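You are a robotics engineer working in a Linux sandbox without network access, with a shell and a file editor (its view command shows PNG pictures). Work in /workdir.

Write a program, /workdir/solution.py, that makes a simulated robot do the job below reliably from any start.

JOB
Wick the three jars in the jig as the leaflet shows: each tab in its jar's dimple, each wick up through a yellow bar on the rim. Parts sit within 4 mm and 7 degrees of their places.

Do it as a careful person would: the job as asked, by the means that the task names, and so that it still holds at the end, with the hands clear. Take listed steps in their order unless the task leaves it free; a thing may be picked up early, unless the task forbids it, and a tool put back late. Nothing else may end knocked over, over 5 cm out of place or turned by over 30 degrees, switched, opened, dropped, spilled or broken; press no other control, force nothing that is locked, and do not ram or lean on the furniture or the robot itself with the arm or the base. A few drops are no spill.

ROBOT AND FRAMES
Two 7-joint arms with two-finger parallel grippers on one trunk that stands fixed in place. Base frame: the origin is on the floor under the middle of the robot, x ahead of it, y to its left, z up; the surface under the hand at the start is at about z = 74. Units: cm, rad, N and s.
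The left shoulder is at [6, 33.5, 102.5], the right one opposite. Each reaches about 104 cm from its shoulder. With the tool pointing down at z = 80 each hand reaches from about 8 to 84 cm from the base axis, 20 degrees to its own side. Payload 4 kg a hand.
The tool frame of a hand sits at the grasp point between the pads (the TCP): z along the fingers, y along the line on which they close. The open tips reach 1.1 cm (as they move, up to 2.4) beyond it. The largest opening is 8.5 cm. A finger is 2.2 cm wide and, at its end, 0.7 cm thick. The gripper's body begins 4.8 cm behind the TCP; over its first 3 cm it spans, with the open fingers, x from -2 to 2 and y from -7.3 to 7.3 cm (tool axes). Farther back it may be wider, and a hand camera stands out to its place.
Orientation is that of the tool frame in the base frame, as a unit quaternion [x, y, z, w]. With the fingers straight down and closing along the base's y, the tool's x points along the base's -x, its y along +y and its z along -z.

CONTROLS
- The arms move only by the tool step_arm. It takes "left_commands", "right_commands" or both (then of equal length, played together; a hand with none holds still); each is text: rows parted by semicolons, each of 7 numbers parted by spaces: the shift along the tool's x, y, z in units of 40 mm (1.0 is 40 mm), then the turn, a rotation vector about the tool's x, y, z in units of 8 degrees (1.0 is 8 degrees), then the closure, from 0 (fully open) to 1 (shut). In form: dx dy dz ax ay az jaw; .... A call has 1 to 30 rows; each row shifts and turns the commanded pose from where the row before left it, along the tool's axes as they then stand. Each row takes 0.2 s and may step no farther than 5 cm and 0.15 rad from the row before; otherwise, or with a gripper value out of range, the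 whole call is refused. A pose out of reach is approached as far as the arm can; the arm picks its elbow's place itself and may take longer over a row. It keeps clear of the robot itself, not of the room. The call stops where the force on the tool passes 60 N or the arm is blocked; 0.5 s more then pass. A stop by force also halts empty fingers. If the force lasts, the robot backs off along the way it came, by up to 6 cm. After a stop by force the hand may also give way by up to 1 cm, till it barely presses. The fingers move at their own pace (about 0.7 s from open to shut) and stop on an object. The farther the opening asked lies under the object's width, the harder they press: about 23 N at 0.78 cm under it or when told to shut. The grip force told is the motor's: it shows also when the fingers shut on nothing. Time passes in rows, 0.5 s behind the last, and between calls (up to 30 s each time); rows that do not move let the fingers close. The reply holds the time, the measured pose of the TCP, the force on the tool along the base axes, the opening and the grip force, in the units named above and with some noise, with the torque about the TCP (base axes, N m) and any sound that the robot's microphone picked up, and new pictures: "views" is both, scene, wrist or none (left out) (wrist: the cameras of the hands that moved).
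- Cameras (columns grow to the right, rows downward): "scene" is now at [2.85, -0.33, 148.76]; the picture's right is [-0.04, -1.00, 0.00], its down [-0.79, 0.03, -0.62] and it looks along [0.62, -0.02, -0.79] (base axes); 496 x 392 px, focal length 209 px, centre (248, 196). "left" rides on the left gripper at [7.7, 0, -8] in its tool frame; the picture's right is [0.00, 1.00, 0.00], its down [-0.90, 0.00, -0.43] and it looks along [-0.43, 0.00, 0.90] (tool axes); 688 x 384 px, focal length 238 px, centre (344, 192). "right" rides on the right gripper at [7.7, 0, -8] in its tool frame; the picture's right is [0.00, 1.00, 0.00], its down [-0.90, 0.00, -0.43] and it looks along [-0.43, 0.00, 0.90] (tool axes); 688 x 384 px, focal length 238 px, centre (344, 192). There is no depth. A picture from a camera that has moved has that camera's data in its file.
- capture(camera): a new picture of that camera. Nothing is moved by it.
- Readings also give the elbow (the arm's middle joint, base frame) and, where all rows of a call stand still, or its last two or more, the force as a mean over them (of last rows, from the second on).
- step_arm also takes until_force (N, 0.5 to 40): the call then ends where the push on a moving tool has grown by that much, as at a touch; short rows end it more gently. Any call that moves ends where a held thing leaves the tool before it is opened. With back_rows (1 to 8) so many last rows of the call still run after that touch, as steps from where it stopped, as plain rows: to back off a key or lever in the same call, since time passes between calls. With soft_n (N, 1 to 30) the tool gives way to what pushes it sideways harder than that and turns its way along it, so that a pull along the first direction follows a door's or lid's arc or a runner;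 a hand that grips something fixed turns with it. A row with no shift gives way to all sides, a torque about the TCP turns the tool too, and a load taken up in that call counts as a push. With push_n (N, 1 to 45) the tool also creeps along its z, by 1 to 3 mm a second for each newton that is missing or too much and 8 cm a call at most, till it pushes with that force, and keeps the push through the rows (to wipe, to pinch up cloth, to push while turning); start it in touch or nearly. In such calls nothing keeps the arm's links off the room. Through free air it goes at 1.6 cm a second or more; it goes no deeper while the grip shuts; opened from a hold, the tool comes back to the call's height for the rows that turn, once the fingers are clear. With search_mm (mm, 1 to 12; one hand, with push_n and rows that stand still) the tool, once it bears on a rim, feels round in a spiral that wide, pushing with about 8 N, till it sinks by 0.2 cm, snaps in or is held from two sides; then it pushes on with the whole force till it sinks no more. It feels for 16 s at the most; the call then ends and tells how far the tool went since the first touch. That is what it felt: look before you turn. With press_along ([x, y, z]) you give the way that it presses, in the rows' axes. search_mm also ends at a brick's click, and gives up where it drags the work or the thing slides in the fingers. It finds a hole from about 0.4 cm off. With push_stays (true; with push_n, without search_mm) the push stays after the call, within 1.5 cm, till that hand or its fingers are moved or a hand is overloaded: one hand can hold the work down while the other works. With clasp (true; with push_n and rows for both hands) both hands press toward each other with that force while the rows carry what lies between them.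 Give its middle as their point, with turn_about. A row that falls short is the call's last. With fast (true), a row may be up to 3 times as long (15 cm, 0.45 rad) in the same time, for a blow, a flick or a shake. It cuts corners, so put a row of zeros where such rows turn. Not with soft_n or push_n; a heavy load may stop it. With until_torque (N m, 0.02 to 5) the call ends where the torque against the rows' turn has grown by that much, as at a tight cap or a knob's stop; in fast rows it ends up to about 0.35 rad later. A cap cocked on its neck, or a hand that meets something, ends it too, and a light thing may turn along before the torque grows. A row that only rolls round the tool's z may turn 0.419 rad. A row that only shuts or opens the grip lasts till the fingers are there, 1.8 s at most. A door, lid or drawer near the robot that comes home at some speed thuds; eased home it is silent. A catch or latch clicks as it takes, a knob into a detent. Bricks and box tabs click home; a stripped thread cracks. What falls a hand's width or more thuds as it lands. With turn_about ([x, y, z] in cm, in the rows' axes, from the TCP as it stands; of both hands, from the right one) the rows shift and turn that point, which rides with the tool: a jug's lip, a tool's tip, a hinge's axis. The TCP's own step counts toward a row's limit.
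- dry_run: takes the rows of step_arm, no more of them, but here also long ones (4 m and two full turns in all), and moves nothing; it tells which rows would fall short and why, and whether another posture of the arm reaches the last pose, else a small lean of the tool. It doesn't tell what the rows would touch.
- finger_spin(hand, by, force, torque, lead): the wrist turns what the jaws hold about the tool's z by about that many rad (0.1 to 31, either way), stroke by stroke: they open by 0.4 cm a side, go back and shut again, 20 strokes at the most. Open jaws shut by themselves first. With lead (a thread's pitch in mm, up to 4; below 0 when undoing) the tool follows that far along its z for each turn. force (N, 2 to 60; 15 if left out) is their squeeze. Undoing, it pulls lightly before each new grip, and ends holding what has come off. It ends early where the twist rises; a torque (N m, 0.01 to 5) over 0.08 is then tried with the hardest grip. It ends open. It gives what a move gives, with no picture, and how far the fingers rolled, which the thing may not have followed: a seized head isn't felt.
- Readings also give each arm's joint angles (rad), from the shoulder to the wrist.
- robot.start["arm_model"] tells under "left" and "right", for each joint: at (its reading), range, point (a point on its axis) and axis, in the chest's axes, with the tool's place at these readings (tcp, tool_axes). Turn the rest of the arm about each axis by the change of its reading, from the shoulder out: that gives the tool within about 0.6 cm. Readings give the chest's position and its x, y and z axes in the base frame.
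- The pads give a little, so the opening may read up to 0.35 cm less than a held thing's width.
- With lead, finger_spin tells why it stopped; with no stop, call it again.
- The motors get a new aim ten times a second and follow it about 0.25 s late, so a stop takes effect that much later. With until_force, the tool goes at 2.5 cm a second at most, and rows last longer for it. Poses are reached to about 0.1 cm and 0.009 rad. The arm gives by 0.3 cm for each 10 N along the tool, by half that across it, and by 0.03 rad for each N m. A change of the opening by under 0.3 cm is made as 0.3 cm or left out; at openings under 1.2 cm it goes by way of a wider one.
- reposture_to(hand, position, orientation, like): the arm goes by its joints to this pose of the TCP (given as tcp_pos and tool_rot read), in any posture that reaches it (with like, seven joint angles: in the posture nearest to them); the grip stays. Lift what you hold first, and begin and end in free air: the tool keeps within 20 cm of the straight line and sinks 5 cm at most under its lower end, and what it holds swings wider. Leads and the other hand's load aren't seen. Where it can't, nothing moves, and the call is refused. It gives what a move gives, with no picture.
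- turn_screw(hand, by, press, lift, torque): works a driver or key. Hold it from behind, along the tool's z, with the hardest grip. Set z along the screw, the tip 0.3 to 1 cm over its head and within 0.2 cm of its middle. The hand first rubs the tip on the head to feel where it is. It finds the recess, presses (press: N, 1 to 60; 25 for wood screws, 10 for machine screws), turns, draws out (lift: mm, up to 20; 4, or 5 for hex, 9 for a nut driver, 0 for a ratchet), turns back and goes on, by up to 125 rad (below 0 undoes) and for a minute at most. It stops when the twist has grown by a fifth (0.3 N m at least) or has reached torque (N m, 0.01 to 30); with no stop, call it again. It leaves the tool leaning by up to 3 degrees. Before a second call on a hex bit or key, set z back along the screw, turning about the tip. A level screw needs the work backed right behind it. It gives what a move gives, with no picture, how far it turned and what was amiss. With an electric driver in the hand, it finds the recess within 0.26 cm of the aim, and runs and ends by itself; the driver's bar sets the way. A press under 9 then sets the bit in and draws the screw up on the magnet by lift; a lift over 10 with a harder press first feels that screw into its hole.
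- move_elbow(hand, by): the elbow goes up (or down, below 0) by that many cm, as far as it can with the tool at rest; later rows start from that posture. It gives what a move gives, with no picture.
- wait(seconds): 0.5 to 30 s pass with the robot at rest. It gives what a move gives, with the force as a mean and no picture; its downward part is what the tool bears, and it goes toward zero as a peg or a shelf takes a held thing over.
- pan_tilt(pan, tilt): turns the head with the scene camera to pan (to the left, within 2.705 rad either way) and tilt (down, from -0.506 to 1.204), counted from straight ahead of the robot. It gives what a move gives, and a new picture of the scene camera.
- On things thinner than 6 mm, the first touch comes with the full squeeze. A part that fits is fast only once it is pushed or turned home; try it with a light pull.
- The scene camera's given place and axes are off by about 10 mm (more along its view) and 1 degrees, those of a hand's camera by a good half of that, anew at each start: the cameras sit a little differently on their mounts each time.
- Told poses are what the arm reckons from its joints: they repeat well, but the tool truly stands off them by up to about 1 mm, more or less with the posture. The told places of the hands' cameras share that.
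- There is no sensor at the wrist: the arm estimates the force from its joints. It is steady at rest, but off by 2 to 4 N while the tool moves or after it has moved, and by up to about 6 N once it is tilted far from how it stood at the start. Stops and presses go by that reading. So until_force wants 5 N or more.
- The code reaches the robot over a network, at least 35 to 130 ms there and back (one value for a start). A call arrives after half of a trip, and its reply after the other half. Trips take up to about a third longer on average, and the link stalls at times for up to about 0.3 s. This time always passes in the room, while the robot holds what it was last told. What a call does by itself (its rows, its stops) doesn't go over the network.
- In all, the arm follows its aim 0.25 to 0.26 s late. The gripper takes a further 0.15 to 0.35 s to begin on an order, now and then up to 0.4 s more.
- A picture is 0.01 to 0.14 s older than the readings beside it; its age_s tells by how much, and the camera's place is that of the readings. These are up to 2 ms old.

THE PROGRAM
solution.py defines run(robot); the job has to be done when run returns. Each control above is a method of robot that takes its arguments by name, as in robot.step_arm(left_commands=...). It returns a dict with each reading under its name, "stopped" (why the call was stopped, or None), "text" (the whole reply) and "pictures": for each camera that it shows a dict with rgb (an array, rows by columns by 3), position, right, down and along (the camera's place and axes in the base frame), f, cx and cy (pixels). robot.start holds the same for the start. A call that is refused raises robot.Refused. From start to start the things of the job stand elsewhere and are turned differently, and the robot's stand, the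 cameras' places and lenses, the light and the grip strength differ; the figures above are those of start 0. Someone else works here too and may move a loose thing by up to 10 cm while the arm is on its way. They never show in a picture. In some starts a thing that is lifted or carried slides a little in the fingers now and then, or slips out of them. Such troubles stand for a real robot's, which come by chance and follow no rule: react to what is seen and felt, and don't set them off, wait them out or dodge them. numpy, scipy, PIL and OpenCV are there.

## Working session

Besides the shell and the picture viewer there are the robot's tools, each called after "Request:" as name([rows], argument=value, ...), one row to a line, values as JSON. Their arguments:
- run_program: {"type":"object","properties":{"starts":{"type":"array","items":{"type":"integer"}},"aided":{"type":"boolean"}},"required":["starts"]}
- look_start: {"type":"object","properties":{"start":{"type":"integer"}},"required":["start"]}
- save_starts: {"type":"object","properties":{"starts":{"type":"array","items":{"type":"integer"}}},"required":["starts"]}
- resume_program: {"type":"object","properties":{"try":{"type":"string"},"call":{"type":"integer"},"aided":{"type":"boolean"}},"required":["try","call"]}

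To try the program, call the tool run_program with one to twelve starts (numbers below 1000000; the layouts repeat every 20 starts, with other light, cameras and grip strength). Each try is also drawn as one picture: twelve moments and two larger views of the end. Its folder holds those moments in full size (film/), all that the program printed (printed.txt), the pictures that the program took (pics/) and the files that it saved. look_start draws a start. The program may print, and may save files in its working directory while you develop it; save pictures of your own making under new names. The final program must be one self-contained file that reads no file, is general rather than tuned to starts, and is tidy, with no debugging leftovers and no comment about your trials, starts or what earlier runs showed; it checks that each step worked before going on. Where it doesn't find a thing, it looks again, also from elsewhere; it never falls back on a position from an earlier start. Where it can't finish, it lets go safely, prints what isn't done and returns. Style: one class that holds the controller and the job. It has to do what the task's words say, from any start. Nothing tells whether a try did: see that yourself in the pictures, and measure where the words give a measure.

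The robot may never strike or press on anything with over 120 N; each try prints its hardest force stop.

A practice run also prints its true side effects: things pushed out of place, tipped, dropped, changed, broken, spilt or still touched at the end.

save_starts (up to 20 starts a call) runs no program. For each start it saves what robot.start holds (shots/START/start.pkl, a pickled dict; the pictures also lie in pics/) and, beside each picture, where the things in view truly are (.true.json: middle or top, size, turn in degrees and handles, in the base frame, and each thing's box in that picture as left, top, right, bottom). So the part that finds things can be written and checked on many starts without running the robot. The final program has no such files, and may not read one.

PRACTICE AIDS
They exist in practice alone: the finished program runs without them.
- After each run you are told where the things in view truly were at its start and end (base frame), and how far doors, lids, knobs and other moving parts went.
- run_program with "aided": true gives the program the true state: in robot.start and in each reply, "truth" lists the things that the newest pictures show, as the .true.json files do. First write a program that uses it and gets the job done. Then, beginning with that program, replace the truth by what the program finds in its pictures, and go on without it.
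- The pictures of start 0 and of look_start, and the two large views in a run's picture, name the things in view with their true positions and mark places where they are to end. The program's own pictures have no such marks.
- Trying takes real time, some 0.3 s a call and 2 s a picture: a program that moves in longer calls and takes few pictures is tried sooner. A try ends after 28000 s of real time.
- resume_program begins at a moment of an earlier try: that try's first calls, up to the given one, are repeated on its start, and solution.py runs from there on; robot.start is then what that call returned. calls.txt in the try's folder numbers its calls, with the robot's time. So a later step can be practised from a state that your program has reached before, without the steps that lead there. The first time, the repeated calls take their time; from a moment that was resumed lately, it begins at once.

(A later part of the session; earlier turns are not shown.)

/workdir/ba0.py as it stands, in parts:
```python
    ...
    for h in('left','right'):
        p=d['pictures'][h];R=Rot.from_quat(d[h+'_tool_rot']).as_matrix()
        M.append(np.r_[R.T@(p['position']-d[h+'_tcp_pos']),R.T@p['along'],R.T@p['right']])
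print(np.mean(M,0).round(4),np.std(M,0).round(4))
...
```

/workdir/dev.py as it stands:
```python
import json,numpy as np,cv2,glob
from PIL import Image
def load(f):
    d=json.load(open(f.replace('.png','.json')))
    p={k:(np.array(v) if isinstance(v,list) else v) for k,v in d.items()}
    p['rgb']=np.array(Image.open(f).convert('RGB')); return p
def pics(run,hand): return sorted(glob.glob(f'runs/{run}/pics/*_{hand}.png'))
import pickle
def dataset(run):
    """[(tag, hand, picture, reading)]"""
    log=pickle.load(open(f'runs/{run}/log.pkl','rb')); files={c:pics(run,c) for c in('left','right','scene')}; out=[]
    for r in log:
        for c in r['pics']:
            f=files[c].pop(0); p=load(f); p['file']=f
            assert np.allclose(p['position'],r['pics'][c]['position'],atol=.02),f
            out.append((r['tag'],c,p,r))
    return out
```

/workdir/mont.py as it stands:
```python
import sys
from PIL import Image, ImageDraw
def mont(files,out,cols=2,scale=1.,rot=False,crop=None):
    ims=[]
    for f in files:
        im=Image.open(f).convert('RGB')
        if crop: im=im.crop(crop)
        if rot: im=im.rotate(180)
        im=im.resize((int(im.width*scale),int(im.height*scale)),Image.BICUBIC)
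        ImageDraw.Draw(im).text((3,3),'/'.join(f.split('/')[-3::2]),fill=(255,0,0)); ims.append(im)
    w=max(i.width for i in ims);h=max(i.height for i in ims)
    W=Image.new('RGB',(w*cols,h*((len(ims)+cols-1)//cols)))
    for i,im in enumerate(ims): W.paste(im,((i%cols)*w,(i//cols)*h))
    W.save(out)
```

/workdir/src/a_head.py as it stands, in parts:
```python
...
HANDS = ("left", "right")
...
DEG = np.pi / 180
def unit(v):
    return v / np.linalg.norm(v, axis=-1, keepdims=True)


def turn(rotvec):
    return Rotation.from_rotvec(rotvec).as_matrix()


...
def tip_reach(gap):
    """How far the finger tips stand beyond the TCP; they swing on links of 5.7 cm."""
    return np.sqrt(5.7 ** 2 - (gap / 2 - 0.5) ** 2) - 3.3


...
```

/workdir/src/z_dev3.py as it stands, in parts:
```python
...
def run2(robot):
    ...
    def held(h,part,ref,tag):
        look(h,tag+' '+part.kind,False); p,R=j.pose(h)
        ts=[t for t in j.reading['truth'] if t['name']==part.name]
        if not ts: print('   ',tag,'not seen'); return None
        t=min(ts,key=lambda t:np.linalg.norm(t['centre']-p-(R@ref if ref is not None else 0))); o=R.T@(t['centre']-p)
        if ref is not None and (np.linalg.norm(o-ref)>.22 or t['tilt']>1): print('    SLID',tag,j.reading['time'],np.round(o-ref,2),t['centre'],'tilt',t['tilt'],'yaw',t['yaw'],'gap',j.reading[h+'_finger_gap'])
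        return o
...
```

View /workdir/m.png

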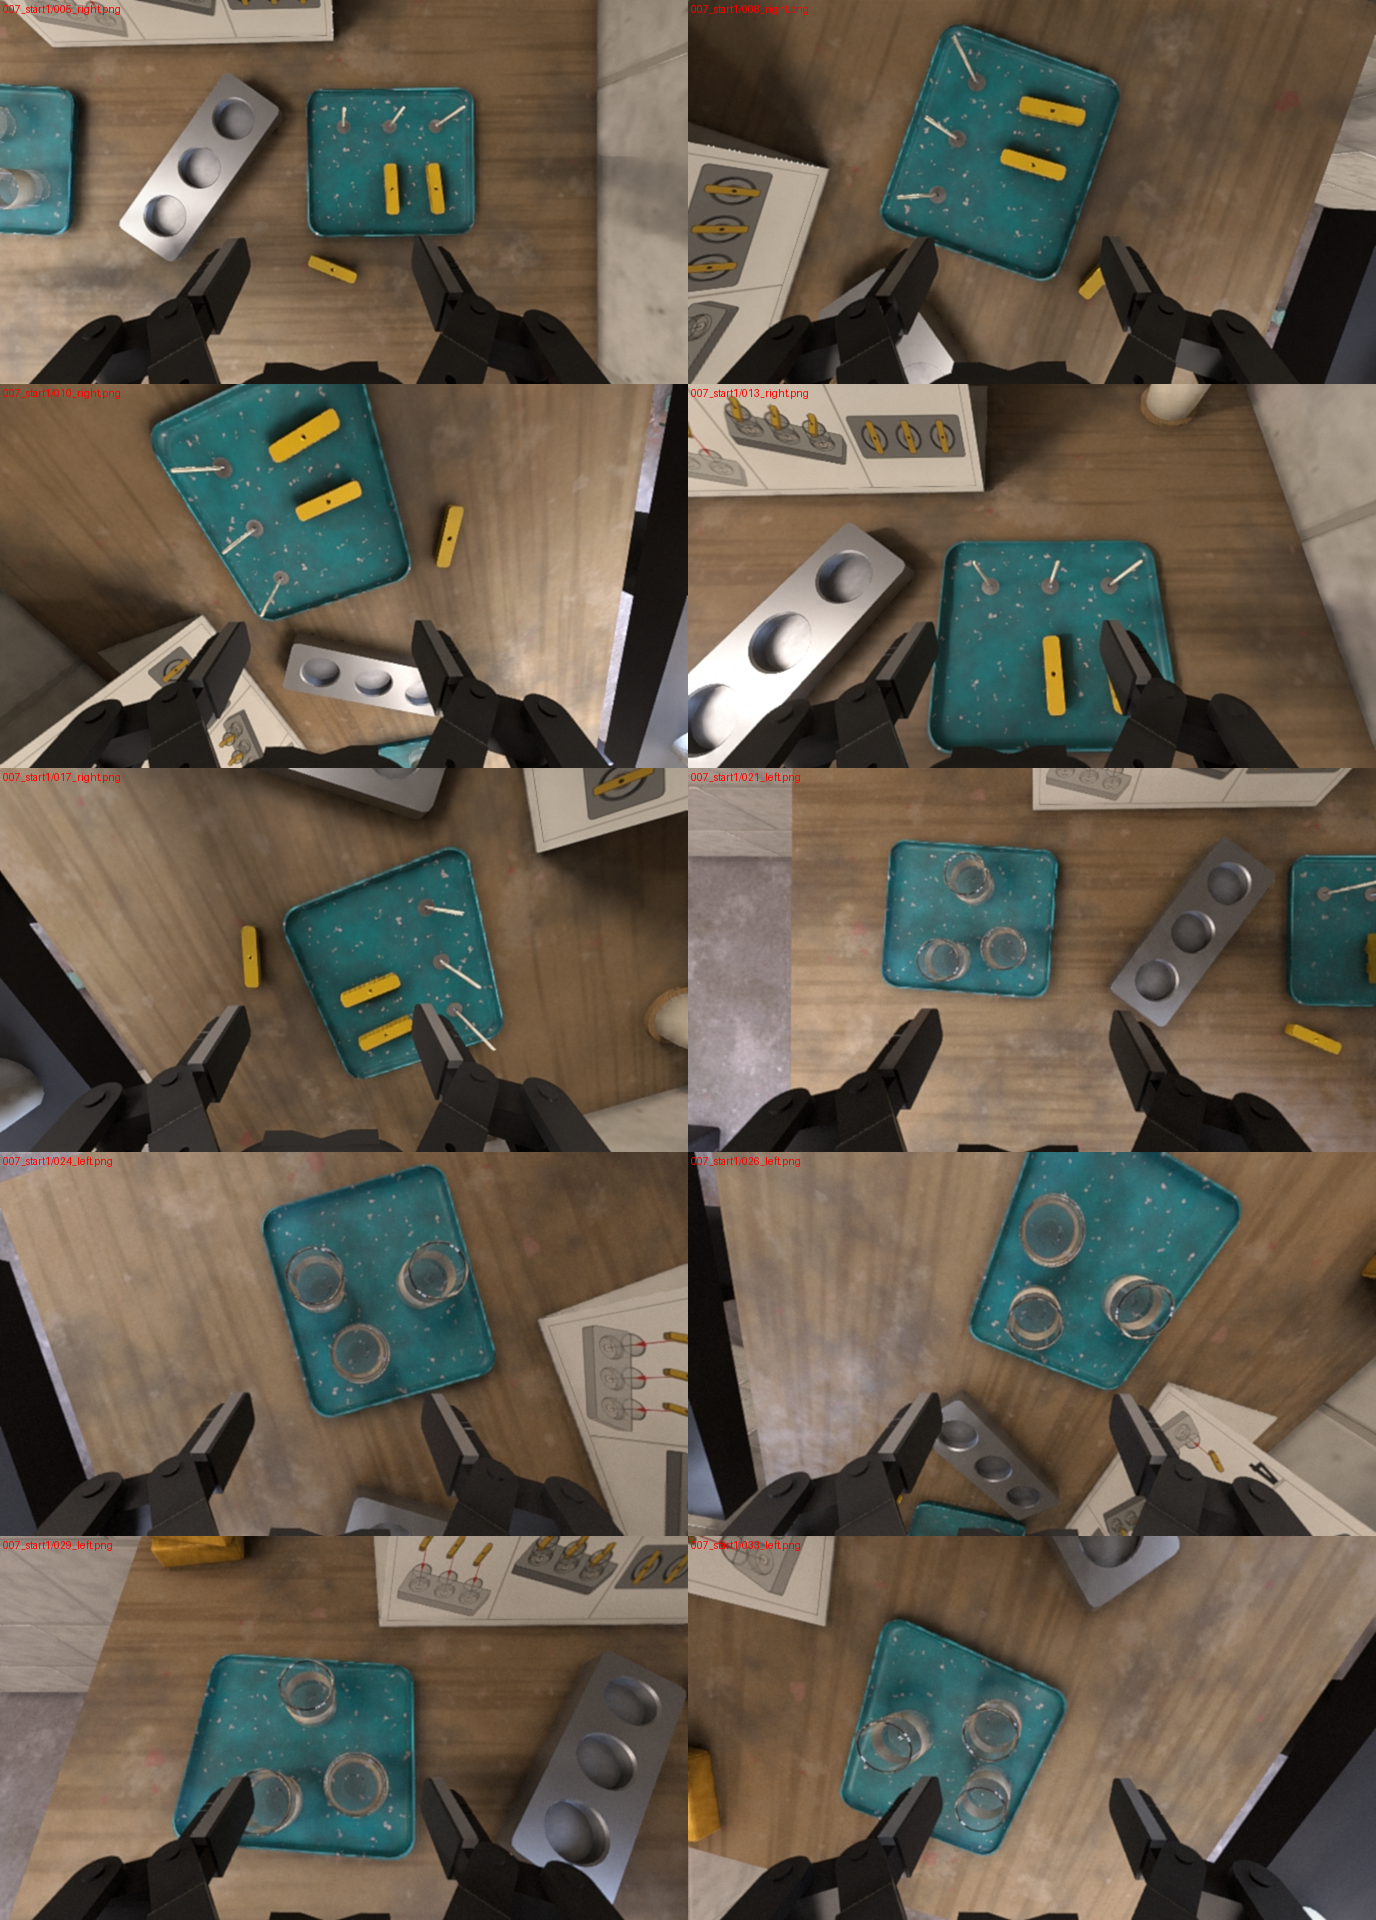

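```bash
cd /workdir && python -c "
from dev import *
from mont import mont
D=dataset('007_start1')
mont([D[i][2]['file'] for i in (21,22,23,24,26,27,28,35)],'m.png',cols=2)
mont([D[i][2]['file'] for i in (46,47,48,49,51,52,53,54)],'m2.png',cols=2)
mont([D[i][2]['file'] for i in (73,74,75,76,78,79,80,81)],'m3.png',cols=2)
"
```

```text
(no output)
```

View /workdir/m.png

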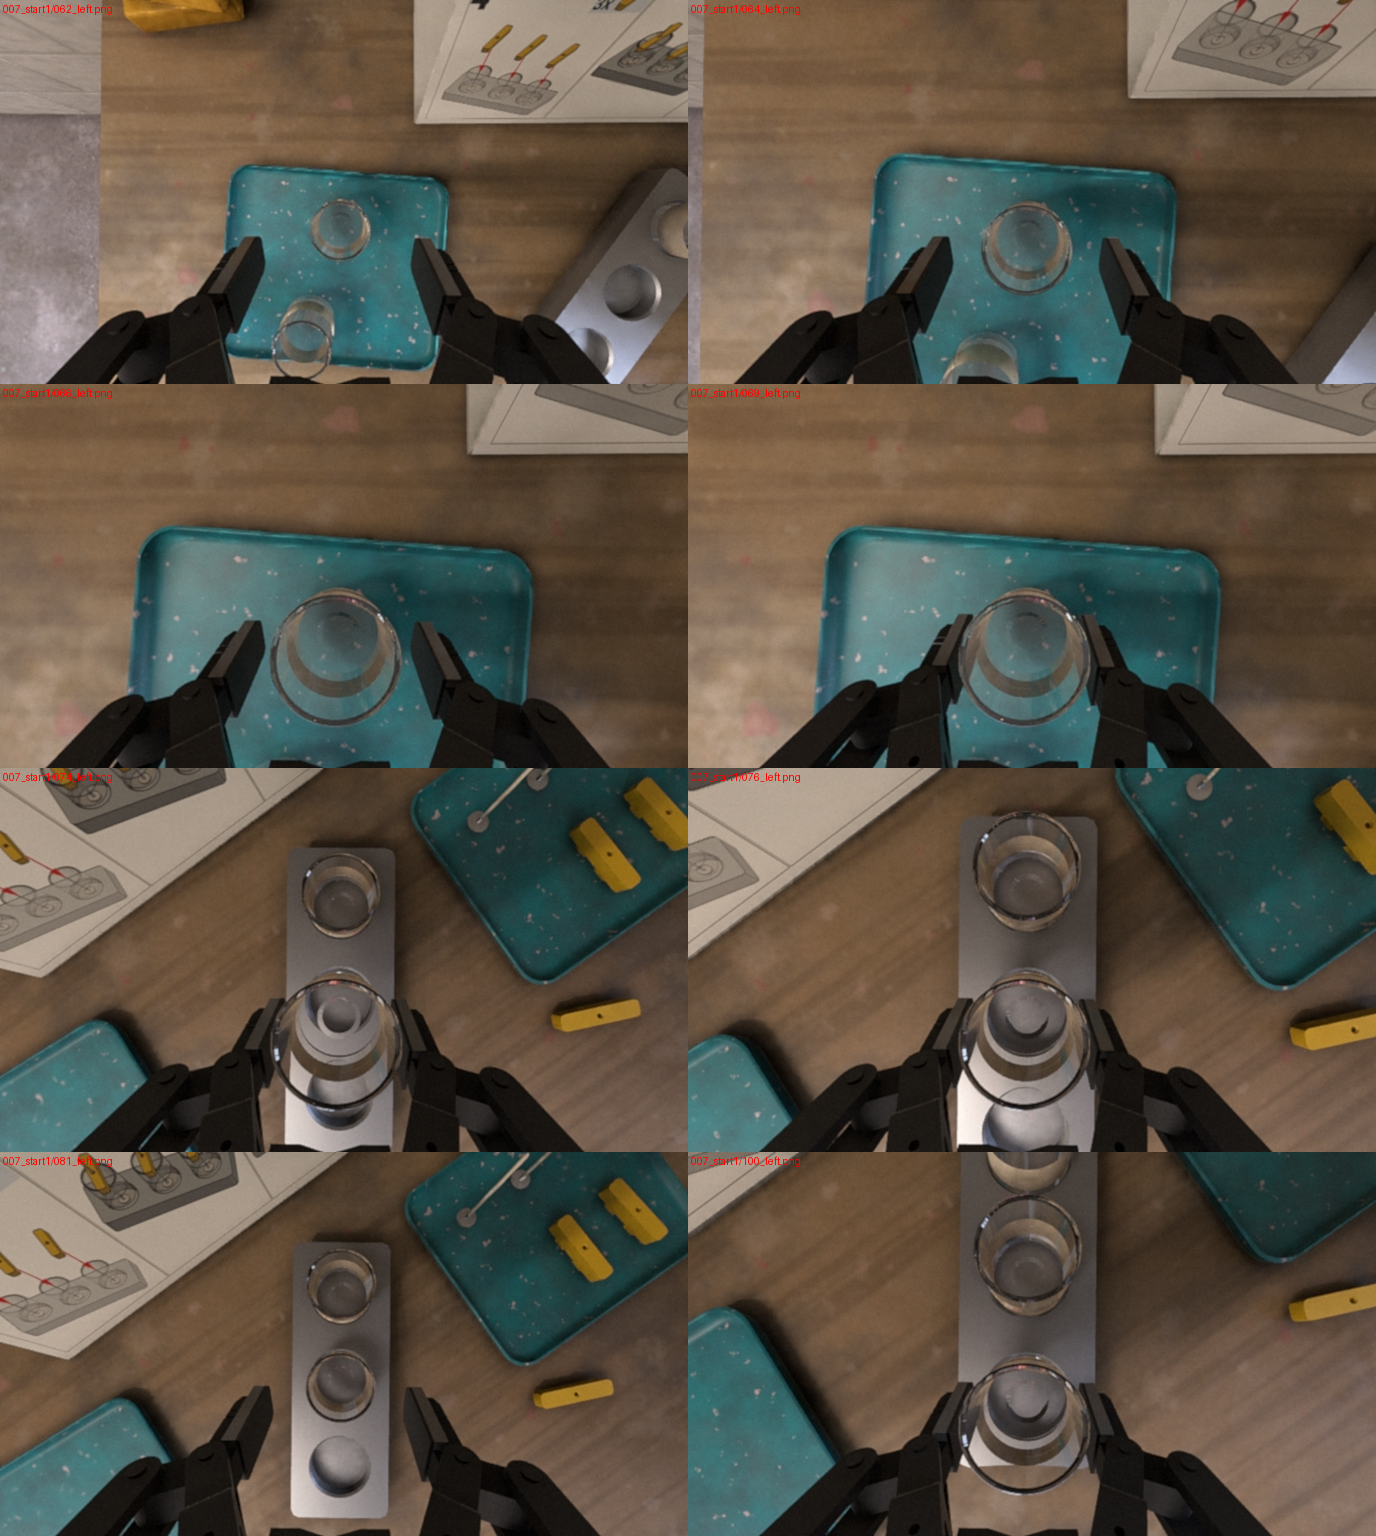

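View /workdir/m2.png

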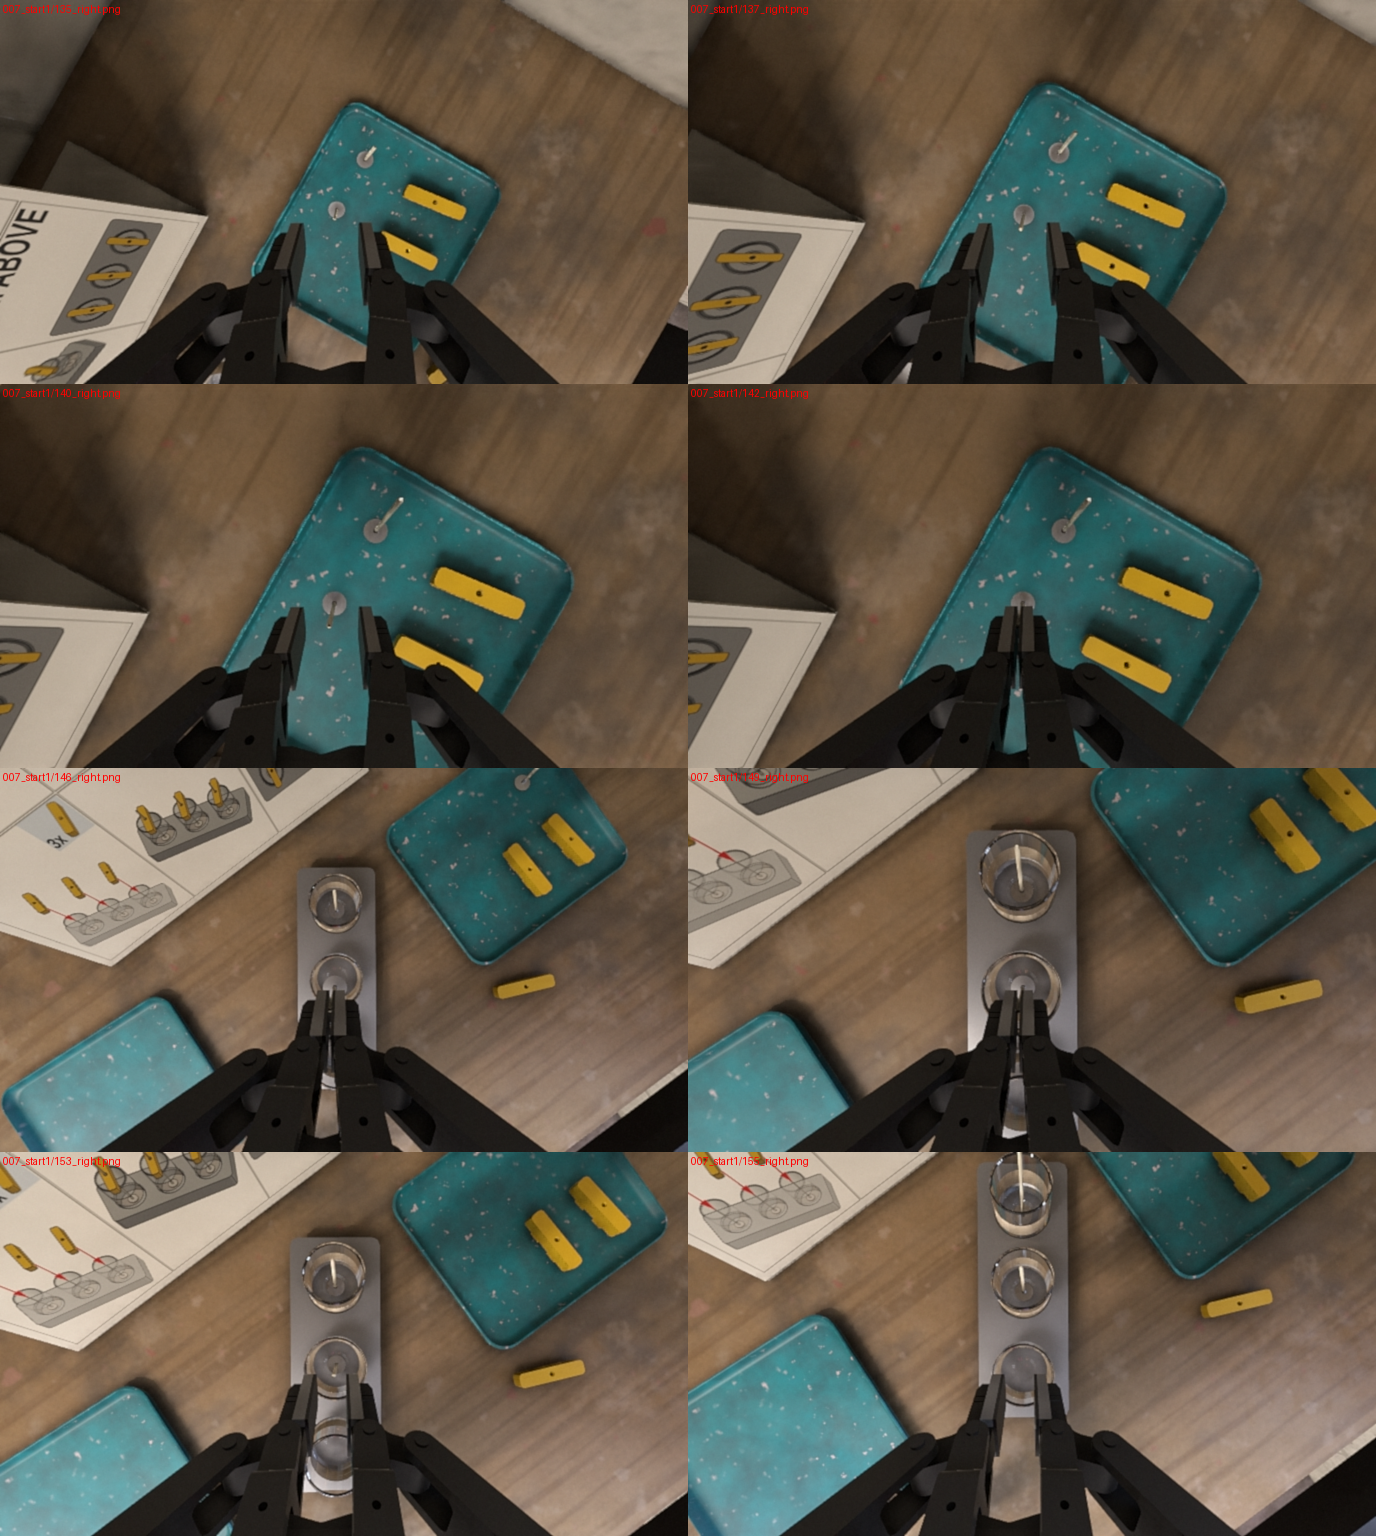

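View /workdir/m3.png

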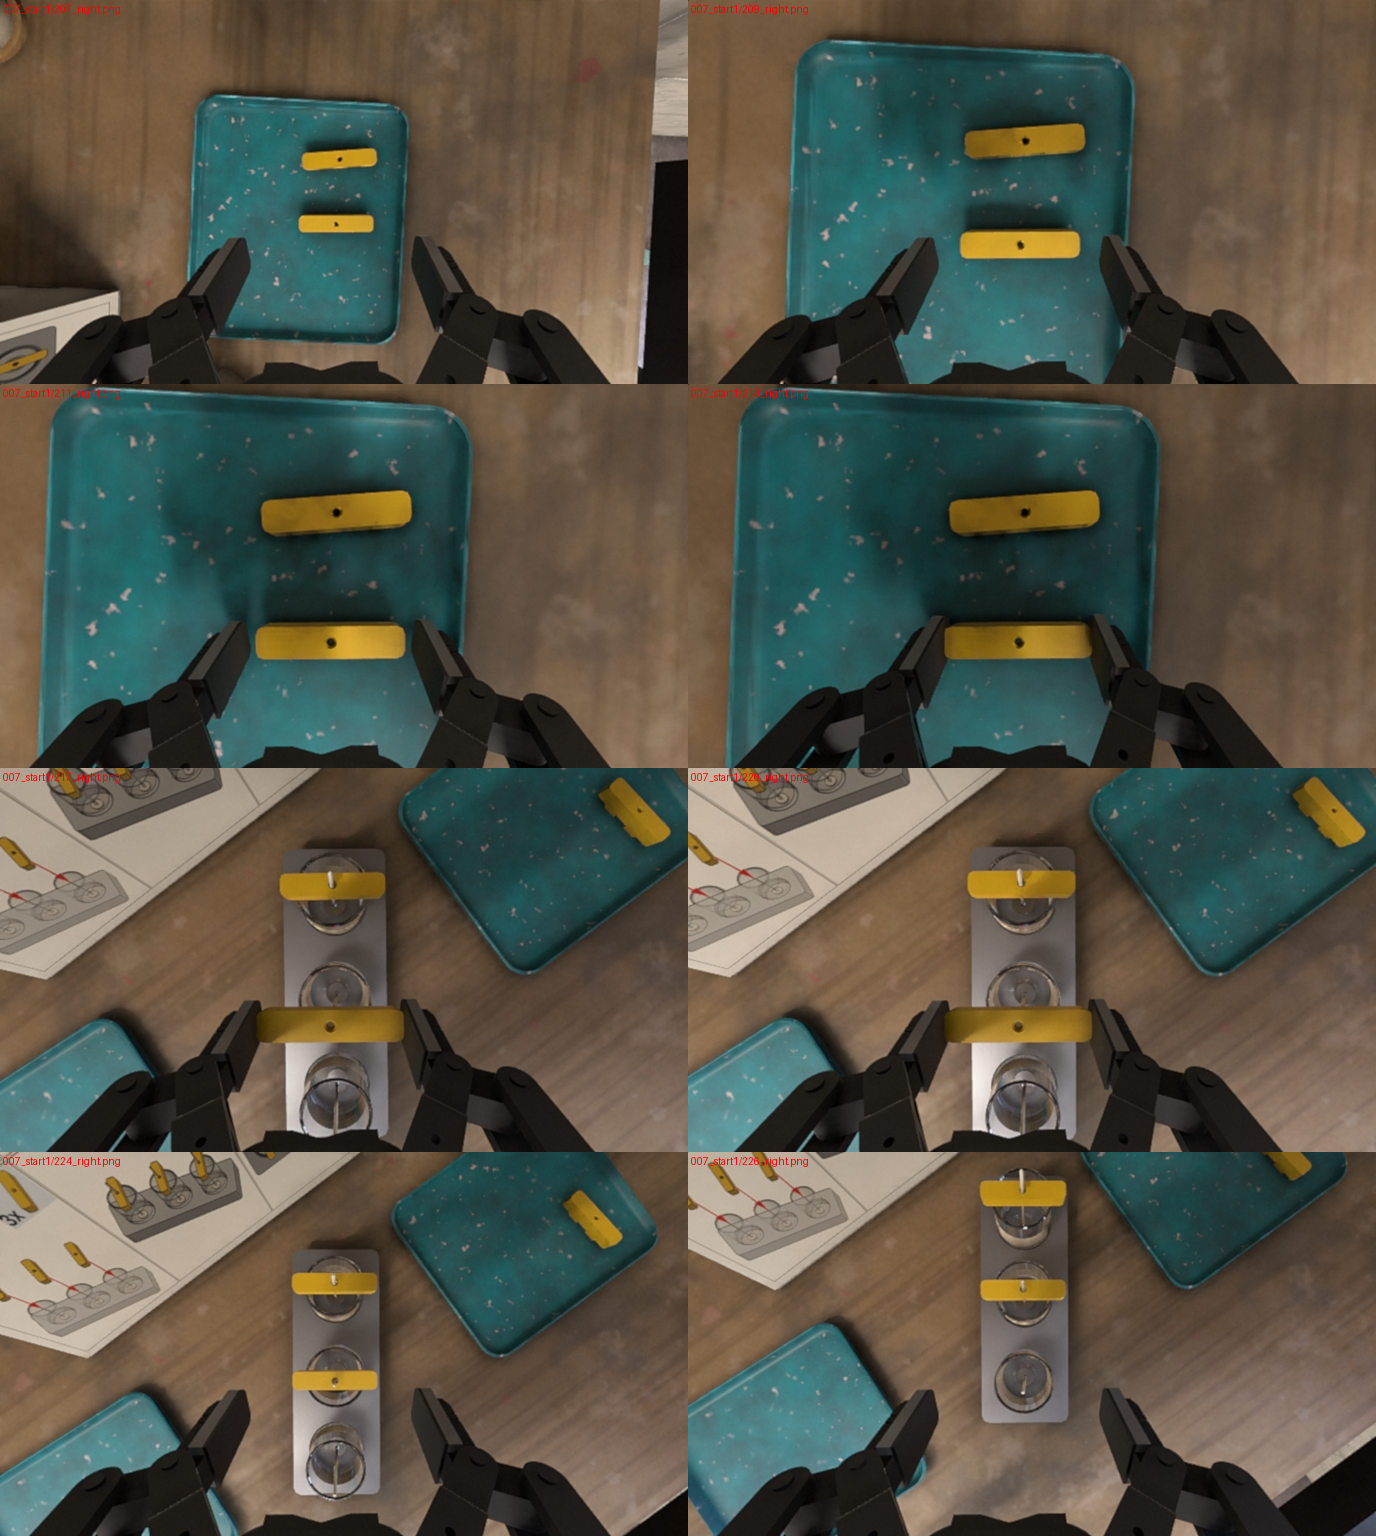

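```bash
cd /workdir && grep -h -A0 "SLID\|MOVED" runs/00[567]*/printed.txt | head -20; python -c "
from mont import mont
mont([f'shots/{s}/pics/000_scene.png' for s in range(20)],'m.png',cols=5,scale=.8,crop=(70,90,430,300))
"
```

```text
    SLID over 283.4 [-0.18  0.15  0.01] [71.7, 5.7, 86.2] tilt 0 yaw 127.0 gap 7.41
    SLID close 285.3 [-0.13  0.25 -0.01] [71.8, 5.9, 85.9] tilt 0 yaw 127.0 gap 7.41
--
    SLID over 203.2 [-3.92  6.06 10.88] [57.4, -0.7, 78.3] tilt 0 yaw -65.0 gap 0.0
--
    SLID over 268.2 [-0.    0.04  0.24] [69.3, 1.8, 86.1] tilt 1 yaw 99.0 gap 1.6
    SLID close 270.1 [-0.01  0.13  0.25] [69.4, 1.7, 85.9] tilt 1 yaw 99.0 gap 1.6
```

View /workdir/m.png

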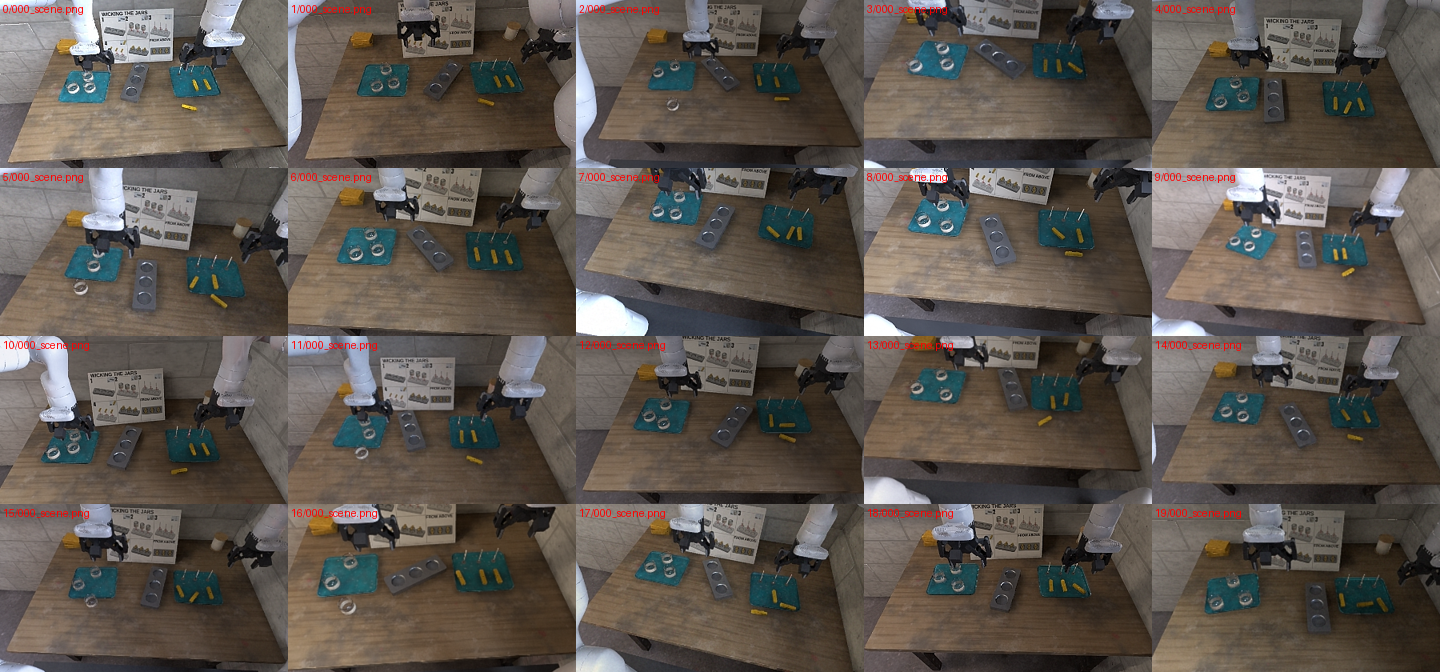

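```bash
cd /workdir && cat > src/b1_views.py <<'EOF'


# ---------------------------------------------------------------------- pictures


def blur(image, sigma):
    return cv2.GaussianBlur(image, (0, 0), sigma)


def place_camera(view, mount):
    """Put a view's camera where it is told to be, corrected by the mount's shift and turn."""
    place, axes = view.told
    view.place, view.axes = place + axes @ mount[:3], axes @ turn(mount[3:])
    return view


def project(view, points):
    seen = (points - view.place) @ view.axes
    return view.f * seen[..., :2] / np.maximum(seen[..., 2:], 0.5) + view.centre


def rays(view, pixels):
    flat = (pixels - view.centre) / view.f
    return unit(np.concatenate([flat, np.ones_like(flat[..., :1])], -1) @ view.axes.T)


def on_plane(view, pixels, height):
    """Where the rays through these pixels meet a level plane."""
    ways = rays(view, pixels)
    return view.place + ways * (height - view.place[2]) / np.minimum(ways[..., 2:], -0.05)


def pick(image, pixels, how=cv2.INTER_LINEAR):
    """The image's values at these pixels; zero outside."""
    flat = pixels.reshape(-1, 2).astype(np.float32)
    padded = np.concatenate([flat, np.zeros((-len(flat) % 512, 2), np.float32)])
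    values = cv2.remap(image, padded.reshape(-1, 512, 2), None, how)
    return values.reshape(len(padded), -1)[:len(flat)].reshape(pixels.shape[:-1] + image.shape[2:])


def in_sight(view, points):
    return pick(view.free, project(view, points), cv2.INTER_NEAREST) > 0


def grid(centre, half, step, height):
    """A level lattice of points; its first index runs along x."""
    half = np.broadcast_to(half, 2)
    x, y = (centre[i] + step * np.arange(-int(half[i] / step), int(half[i] / step) + 1)
            for i in range(2))
    return np.stack(np.broadcast_arrays(x[:, None], y[None], height), -1)


def peak_offset(before, at, after):
    return (before - after) / (2 * np.minimum(before - 2 * at + after, -1e-9))


def hide_hand(view, margin):
    """Mark the pixels that the hand's own fingers and body leave free."""
    view.free = np.zeros(view.rgb.shape[:2], np.uint8)
    view.free[2:-2, 2:-2] = 1
    if view.tool is None:
        return view
    place, axes = view.tool
    tip, half = tip_reach(view.gap), view.gap / 2
    knuckle = 4.6 + 0.32 * view.gap
    pad = [(tip, 1.1, half, half + 0.7), (tip - 1.1, 1.1, half, half + 1.35),
           (tip - 3.8, 1.1, half, half + 1.4)]
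    link = [(tip - 3.7, 1.8, half, half + 2.0), (-6.6, 1.8, 0.4, 2.2)]
    outer = [(tip - 3.0, 1.4, half + 0.7, half + 2.0), (-6.3, 1.4, knuckle - 1.5, knuckle),
             (-7.5, 1.4, 1.0, knuckle)]
    palm = [(-6.6, 3.3, 0.0, 3.8), (-8.0, 3.8, 0.0, 3.8)]
    for piece in (pad, link, outer, palm):
        for side in (-1, 1):
            corners = np.array([(x, side * y, z) for z, wide, *ys in piece
                                for x in (-wide, wide) for y in ys])
            hull = cv2.convexHull(np.round(project(view, place + corners @ axes.T)).astype(np.int32))
            cv2.fillPoly(view.free, [hull], 0)
            cv2.polylines(view.free, [hull], True, 0, 2 * margin)
    return view


def make_view(picture, mount, tool=None, gap=None):
    """A picture with its camera and with the channels that the finders use."""
    told = (np.array(picture["position"], float),
            np.array([picture["right"], picture["down"], picture["along"]], float).T)
    view = Record(told=told, f=float(picture["f"]), rgb=np.asarray(picture["rgb"]), tool=tool, gap=gap,
                  centre=np.array([picture["cx"], picture["cy"]]) - 0.5)
    view.log = np.log(blur(view.rgb.astype(np.float32), 0.6) + 12)
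    view.light = view.log.mean(2)
    return hide_hand(place_camera(view, mount), 4)


def match_specks(views, centre, height, reach):
    """Pixels (speck, view, 2) at which specks of the work surface appear, and which were seen."""
    step, patch = 0.09, 12
    reach = int(reach / step)
    points = grid(centre, 26.0, step, height)
    plans, usable = [], []
    for view in views:
        plan = blur(pick(view.light, project(view, points), cv2.INTER_CUBIC), 1.0)
        plans.append(plan - blur(plan, 6.0))
        usable.append(cv2.erode(in_sight(view, points).astype(np.uint8),
                                np.ones((3 * patch, 3 * patch)), borderValue=0))
    inside = np.zeros_like(usable[0])
    inside[reach + patch:-reach - patch, reach + patch:-reach - patch] = 1
    pixels, seen = [], []
    for first in (0, 1):
        corners = cv2.goodFeaturesToTrack(plans[first], 200, 0.005, 12, blockSize=9,
                                          mask=usable[first] * inside)
        for j, i in corners[:, 0].astype(int):
            template = plans[first][i - patch:i + patch + 1, j - patch:j + patch + 1]
            pixels.append(np.zeros((len(views), 2)))
            seen.append(np.zeros(len(views), bool))
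            for k, view in enumerate(views):
                wide = patch + reach
                fit = cv2.matchTemplate(plans[k][i - wide:i + wide + 1, j - wide:j + wide + 1],
                                        template, cv2.TM_CCOEFF_NORMED)
                a, b = np.unravel_index(fit.argmax(), fit.shape)
                if (fit[a, b] > 0.8 and 0 < min(a, b) and max(a, b) < 2 * reach
                        and usable[k][i + a - reach, j + b - reach]):
                    shift = [a - reach + peak_offset(*fit[a - 1:a + 2, b]),
                             b - reach + peak_offset(*fit[a, b - 1:b + 2]), 0]
                    pixels[-1][k], seen[-1][k] = project(view, points[i, j] + step * np.array(shift)), True
    enough = np.sum(seen, 1) >= 3
    return np.array(pixels)[enough], np.array(seen)[enough]


def triangulate(views, pixels, seen):
    square, right = 0.0, 0.0
    for k, view in enumerate(views):
        ways = rays(view, pixels[:, k])
        across = (np.eye(3) - ways[:, :, None] * ways[:, None]) * seen[:, k, None, None]
        square, right = square + across, right + across @ view.place
    return np.linalg.solve(square + 1e-9 * np.eye(3), right[..., None])[..., 0]


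def calibrate(views, centre, height):
    """The camera's mount that makes these views agree, the specks' places and the misfit in pixels."""
    mount, spread = np.zeros(6), np.repeat([0.5, 0.6 * DEG], 3)

    def misfit(mount):
        for view in views:
            place_camera(view, mount)
        specks = triangulate(views, pixels, seen)
        misses = np.stack([project(view, specks) for view in views], 1) - pixels
        return np.concatenate([misses[seen].ravel(), 0.3 * mount / spread])

    for reach, scales in ((3.5, (3.0, 0.7)), (0.6, (0.35,))):
        pixels, seen = match_specks(views, centre, height, reach)
        for scale in scales:
            mount = least_squares(misfit, mount, loss="cauchy", f_scale=scale, x_scale=spread).x
        left = np.median(np.abs(misfit(mount)))
    for view in views:
        hide_hand(view, 4)
    return mount, triangulate(views, pixels, seen), left
EOF
cat > v.py <<'EOF'
import glob,pickle,os,time
from dev import *
exec(''.join(open(f).read() for f in ['src/a_head.py']+sorted(glob.glob('src/b*.py'))))
RUNS=['007_start%d'%s for s in (1,2,3,4,9,11)]
def tool(r,h): return np.array(r[h+'_tcp_pos']),Rotation.from_quat(r[h+'_tool_rot']).as_matrix()
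def mk(e,mount):
    t,h,p,r=e; v=make_view(p,mount,*( (tool(r,h),r[h+'_finger_gap']) if h!='scene' else ())); v.tag=t; v.hand=h; v.truth=r.get('truth'); v.file=p['file']; return v
def views(run):
    M=pickle.load(open('mounts.pkl','rb'))
    return [mk(e,M.get((run,e[1]),np.zeros(6))) for e in dataset(run)]
def T(V,name,upto=None):
    "truth of a named kind, gathered over views"
    out=[]
    for v in V:
        for t in v.truth:
            if t['name']==name and all(np.linalg.norm(np.subtract(t['centre'],u['centre']))>.5 for u in out): out.append(t)
    return out
def show(ims,out='m.png',cols=2,scale=1):
    ims=[np.dstack([i]*3) if i.ndim==2 else i for i in ims]; ims=[cv2.resize(np.clip(i,0,255).astype('u1'),None,fx=scale,fy=scale,interpolation=cv2.INTER_CUBIC) for i in ims]
    h=max(i.shape[0] for i in ims);w=max(i.shape[1] for i in ims); W=np.zeros((h*-(-len(ims)//cols),w*cols,3),'u1')
    for k,i in enumerate(ims): W[k//cols*h:k//cols*h+i.shape[0],k%cols*w:k%cols*w+i.shape[1]]=i
    Image.fromarray(W).save(out)
EOF
cat > t2.py <<'EOF'
from v import *
M={}
for run in RUNS:
    D=dataset(run)
    for h in HANDS:
        V=[mk(e,np.zeros(6)) for e in D if e[0]=='survey' and e[1]==h]
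        c=np.mean([t['centre'] for t in T(V,'candle jar' if h=='left' else 'wick tray')],0)
        t0=time.time(); m,S,e=calibrate(V,c,74.4); M[run,h]=m
        hist=np.histogram(S[:,2],np.arange(73.65,74.9,.1))[0]
        print(run,h,len(V),len(S),m[:3].round(2),(m[3:]/DEG).round(2),round(e,3),hist,round(time.time()-t0,1))
pickle.dump(M,open('mounts.pkl','wb'))
ims=[]
for run in RUNS[:2]:
    V=views(run)
    for i in (3,24,47,49): v=V[i]; im=v.rgb.astype('f4')**.5*16; im[v.free==0]*=[1,.5,.5]; ims.append(im[200:])
show(ims)
EOF
python t2.py
```

```text
007_start1 left 5 227 [ 0.28 -0.13 -0.65] [ 0.3  -0.22 -0.55] 0.102 [ 1  0  1  4 16 14 10 24 34 15 10 13] 1.0
007_start1 right 5 263 [ 0.67  0.01 -0.81] [0.03 0.45 0.45] 0.12 [ 0  2  3  4 10  2  3  4 67 19 10  9] 0.9
007_start2 left 5 223 [-0.09  0.34  0.12] [ 0.06 -0.99 -0.34] 0.069 [ 0  0  0  1  7 14  3  1  4 98 20  7] 0.8
007_start2 right 5 264 [-0.36 -0.04  0.51] [ 0.04 -0.09  0.34] 0.125 [ 0  1  8 10  2 12 23 55 18  7  6  5] 0.8
007_start3 left 5 214 [ 0.26 -0.05 -0.08] [-0.15 -0.28  0.3 ] 0.103 [ 0  0  4 10 18  2  5 48 33  4  7  6] 0.9
007_start3 right 5 201 [-0.09 -0.33 -0.08] [ 0.08 -0.6   0.07] 0.122 [ 0  0  1  3  4  5 22 36 20  8  9  6] 0.9
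007_start4 left 5 190 [-0.22 -0.08  0.36] [-0.38 -0.47 -0.13] 0.123 [ 0  2 13  9 13 16 34 28  6  6  2  4] 0.9
007_start4 right 5 259 [ 0.47 -0.55 -0.43] [0.19 0.01 0.22] 0.125 [ 0  5  9 11  1  3 10 45 16  5 11  8] 0.9
007_start9 left 5 240 [ 0.16 -0.29 -0.89] [-0.03 -0.55 -0.26] 0.104 [ 0  0  1 16 11  8  2 23 52 19  7  8] 0.8
007_start9 right 5 236 [-0.57  0.82  1.  ] [ 0.37  0.18 -0.54] 0.072 [ 1  0 10  5  1  4 42 55 12  5  4  7] 0.7
007_start11 left 5 214 [-0.11  0.16  0.15] [ 0.32 -0.05 -0.03] 0.112 [ 0  0  0  2  6 16  4  7 11 58 20  8] 0.9
007_start11 right 5 192 [-0.23 -0.19 -1.09] [-1.    0.07  0.06] 0.062 [ 0  1  0  2  4  2  1  6 67 11  7  5] 0.6
```

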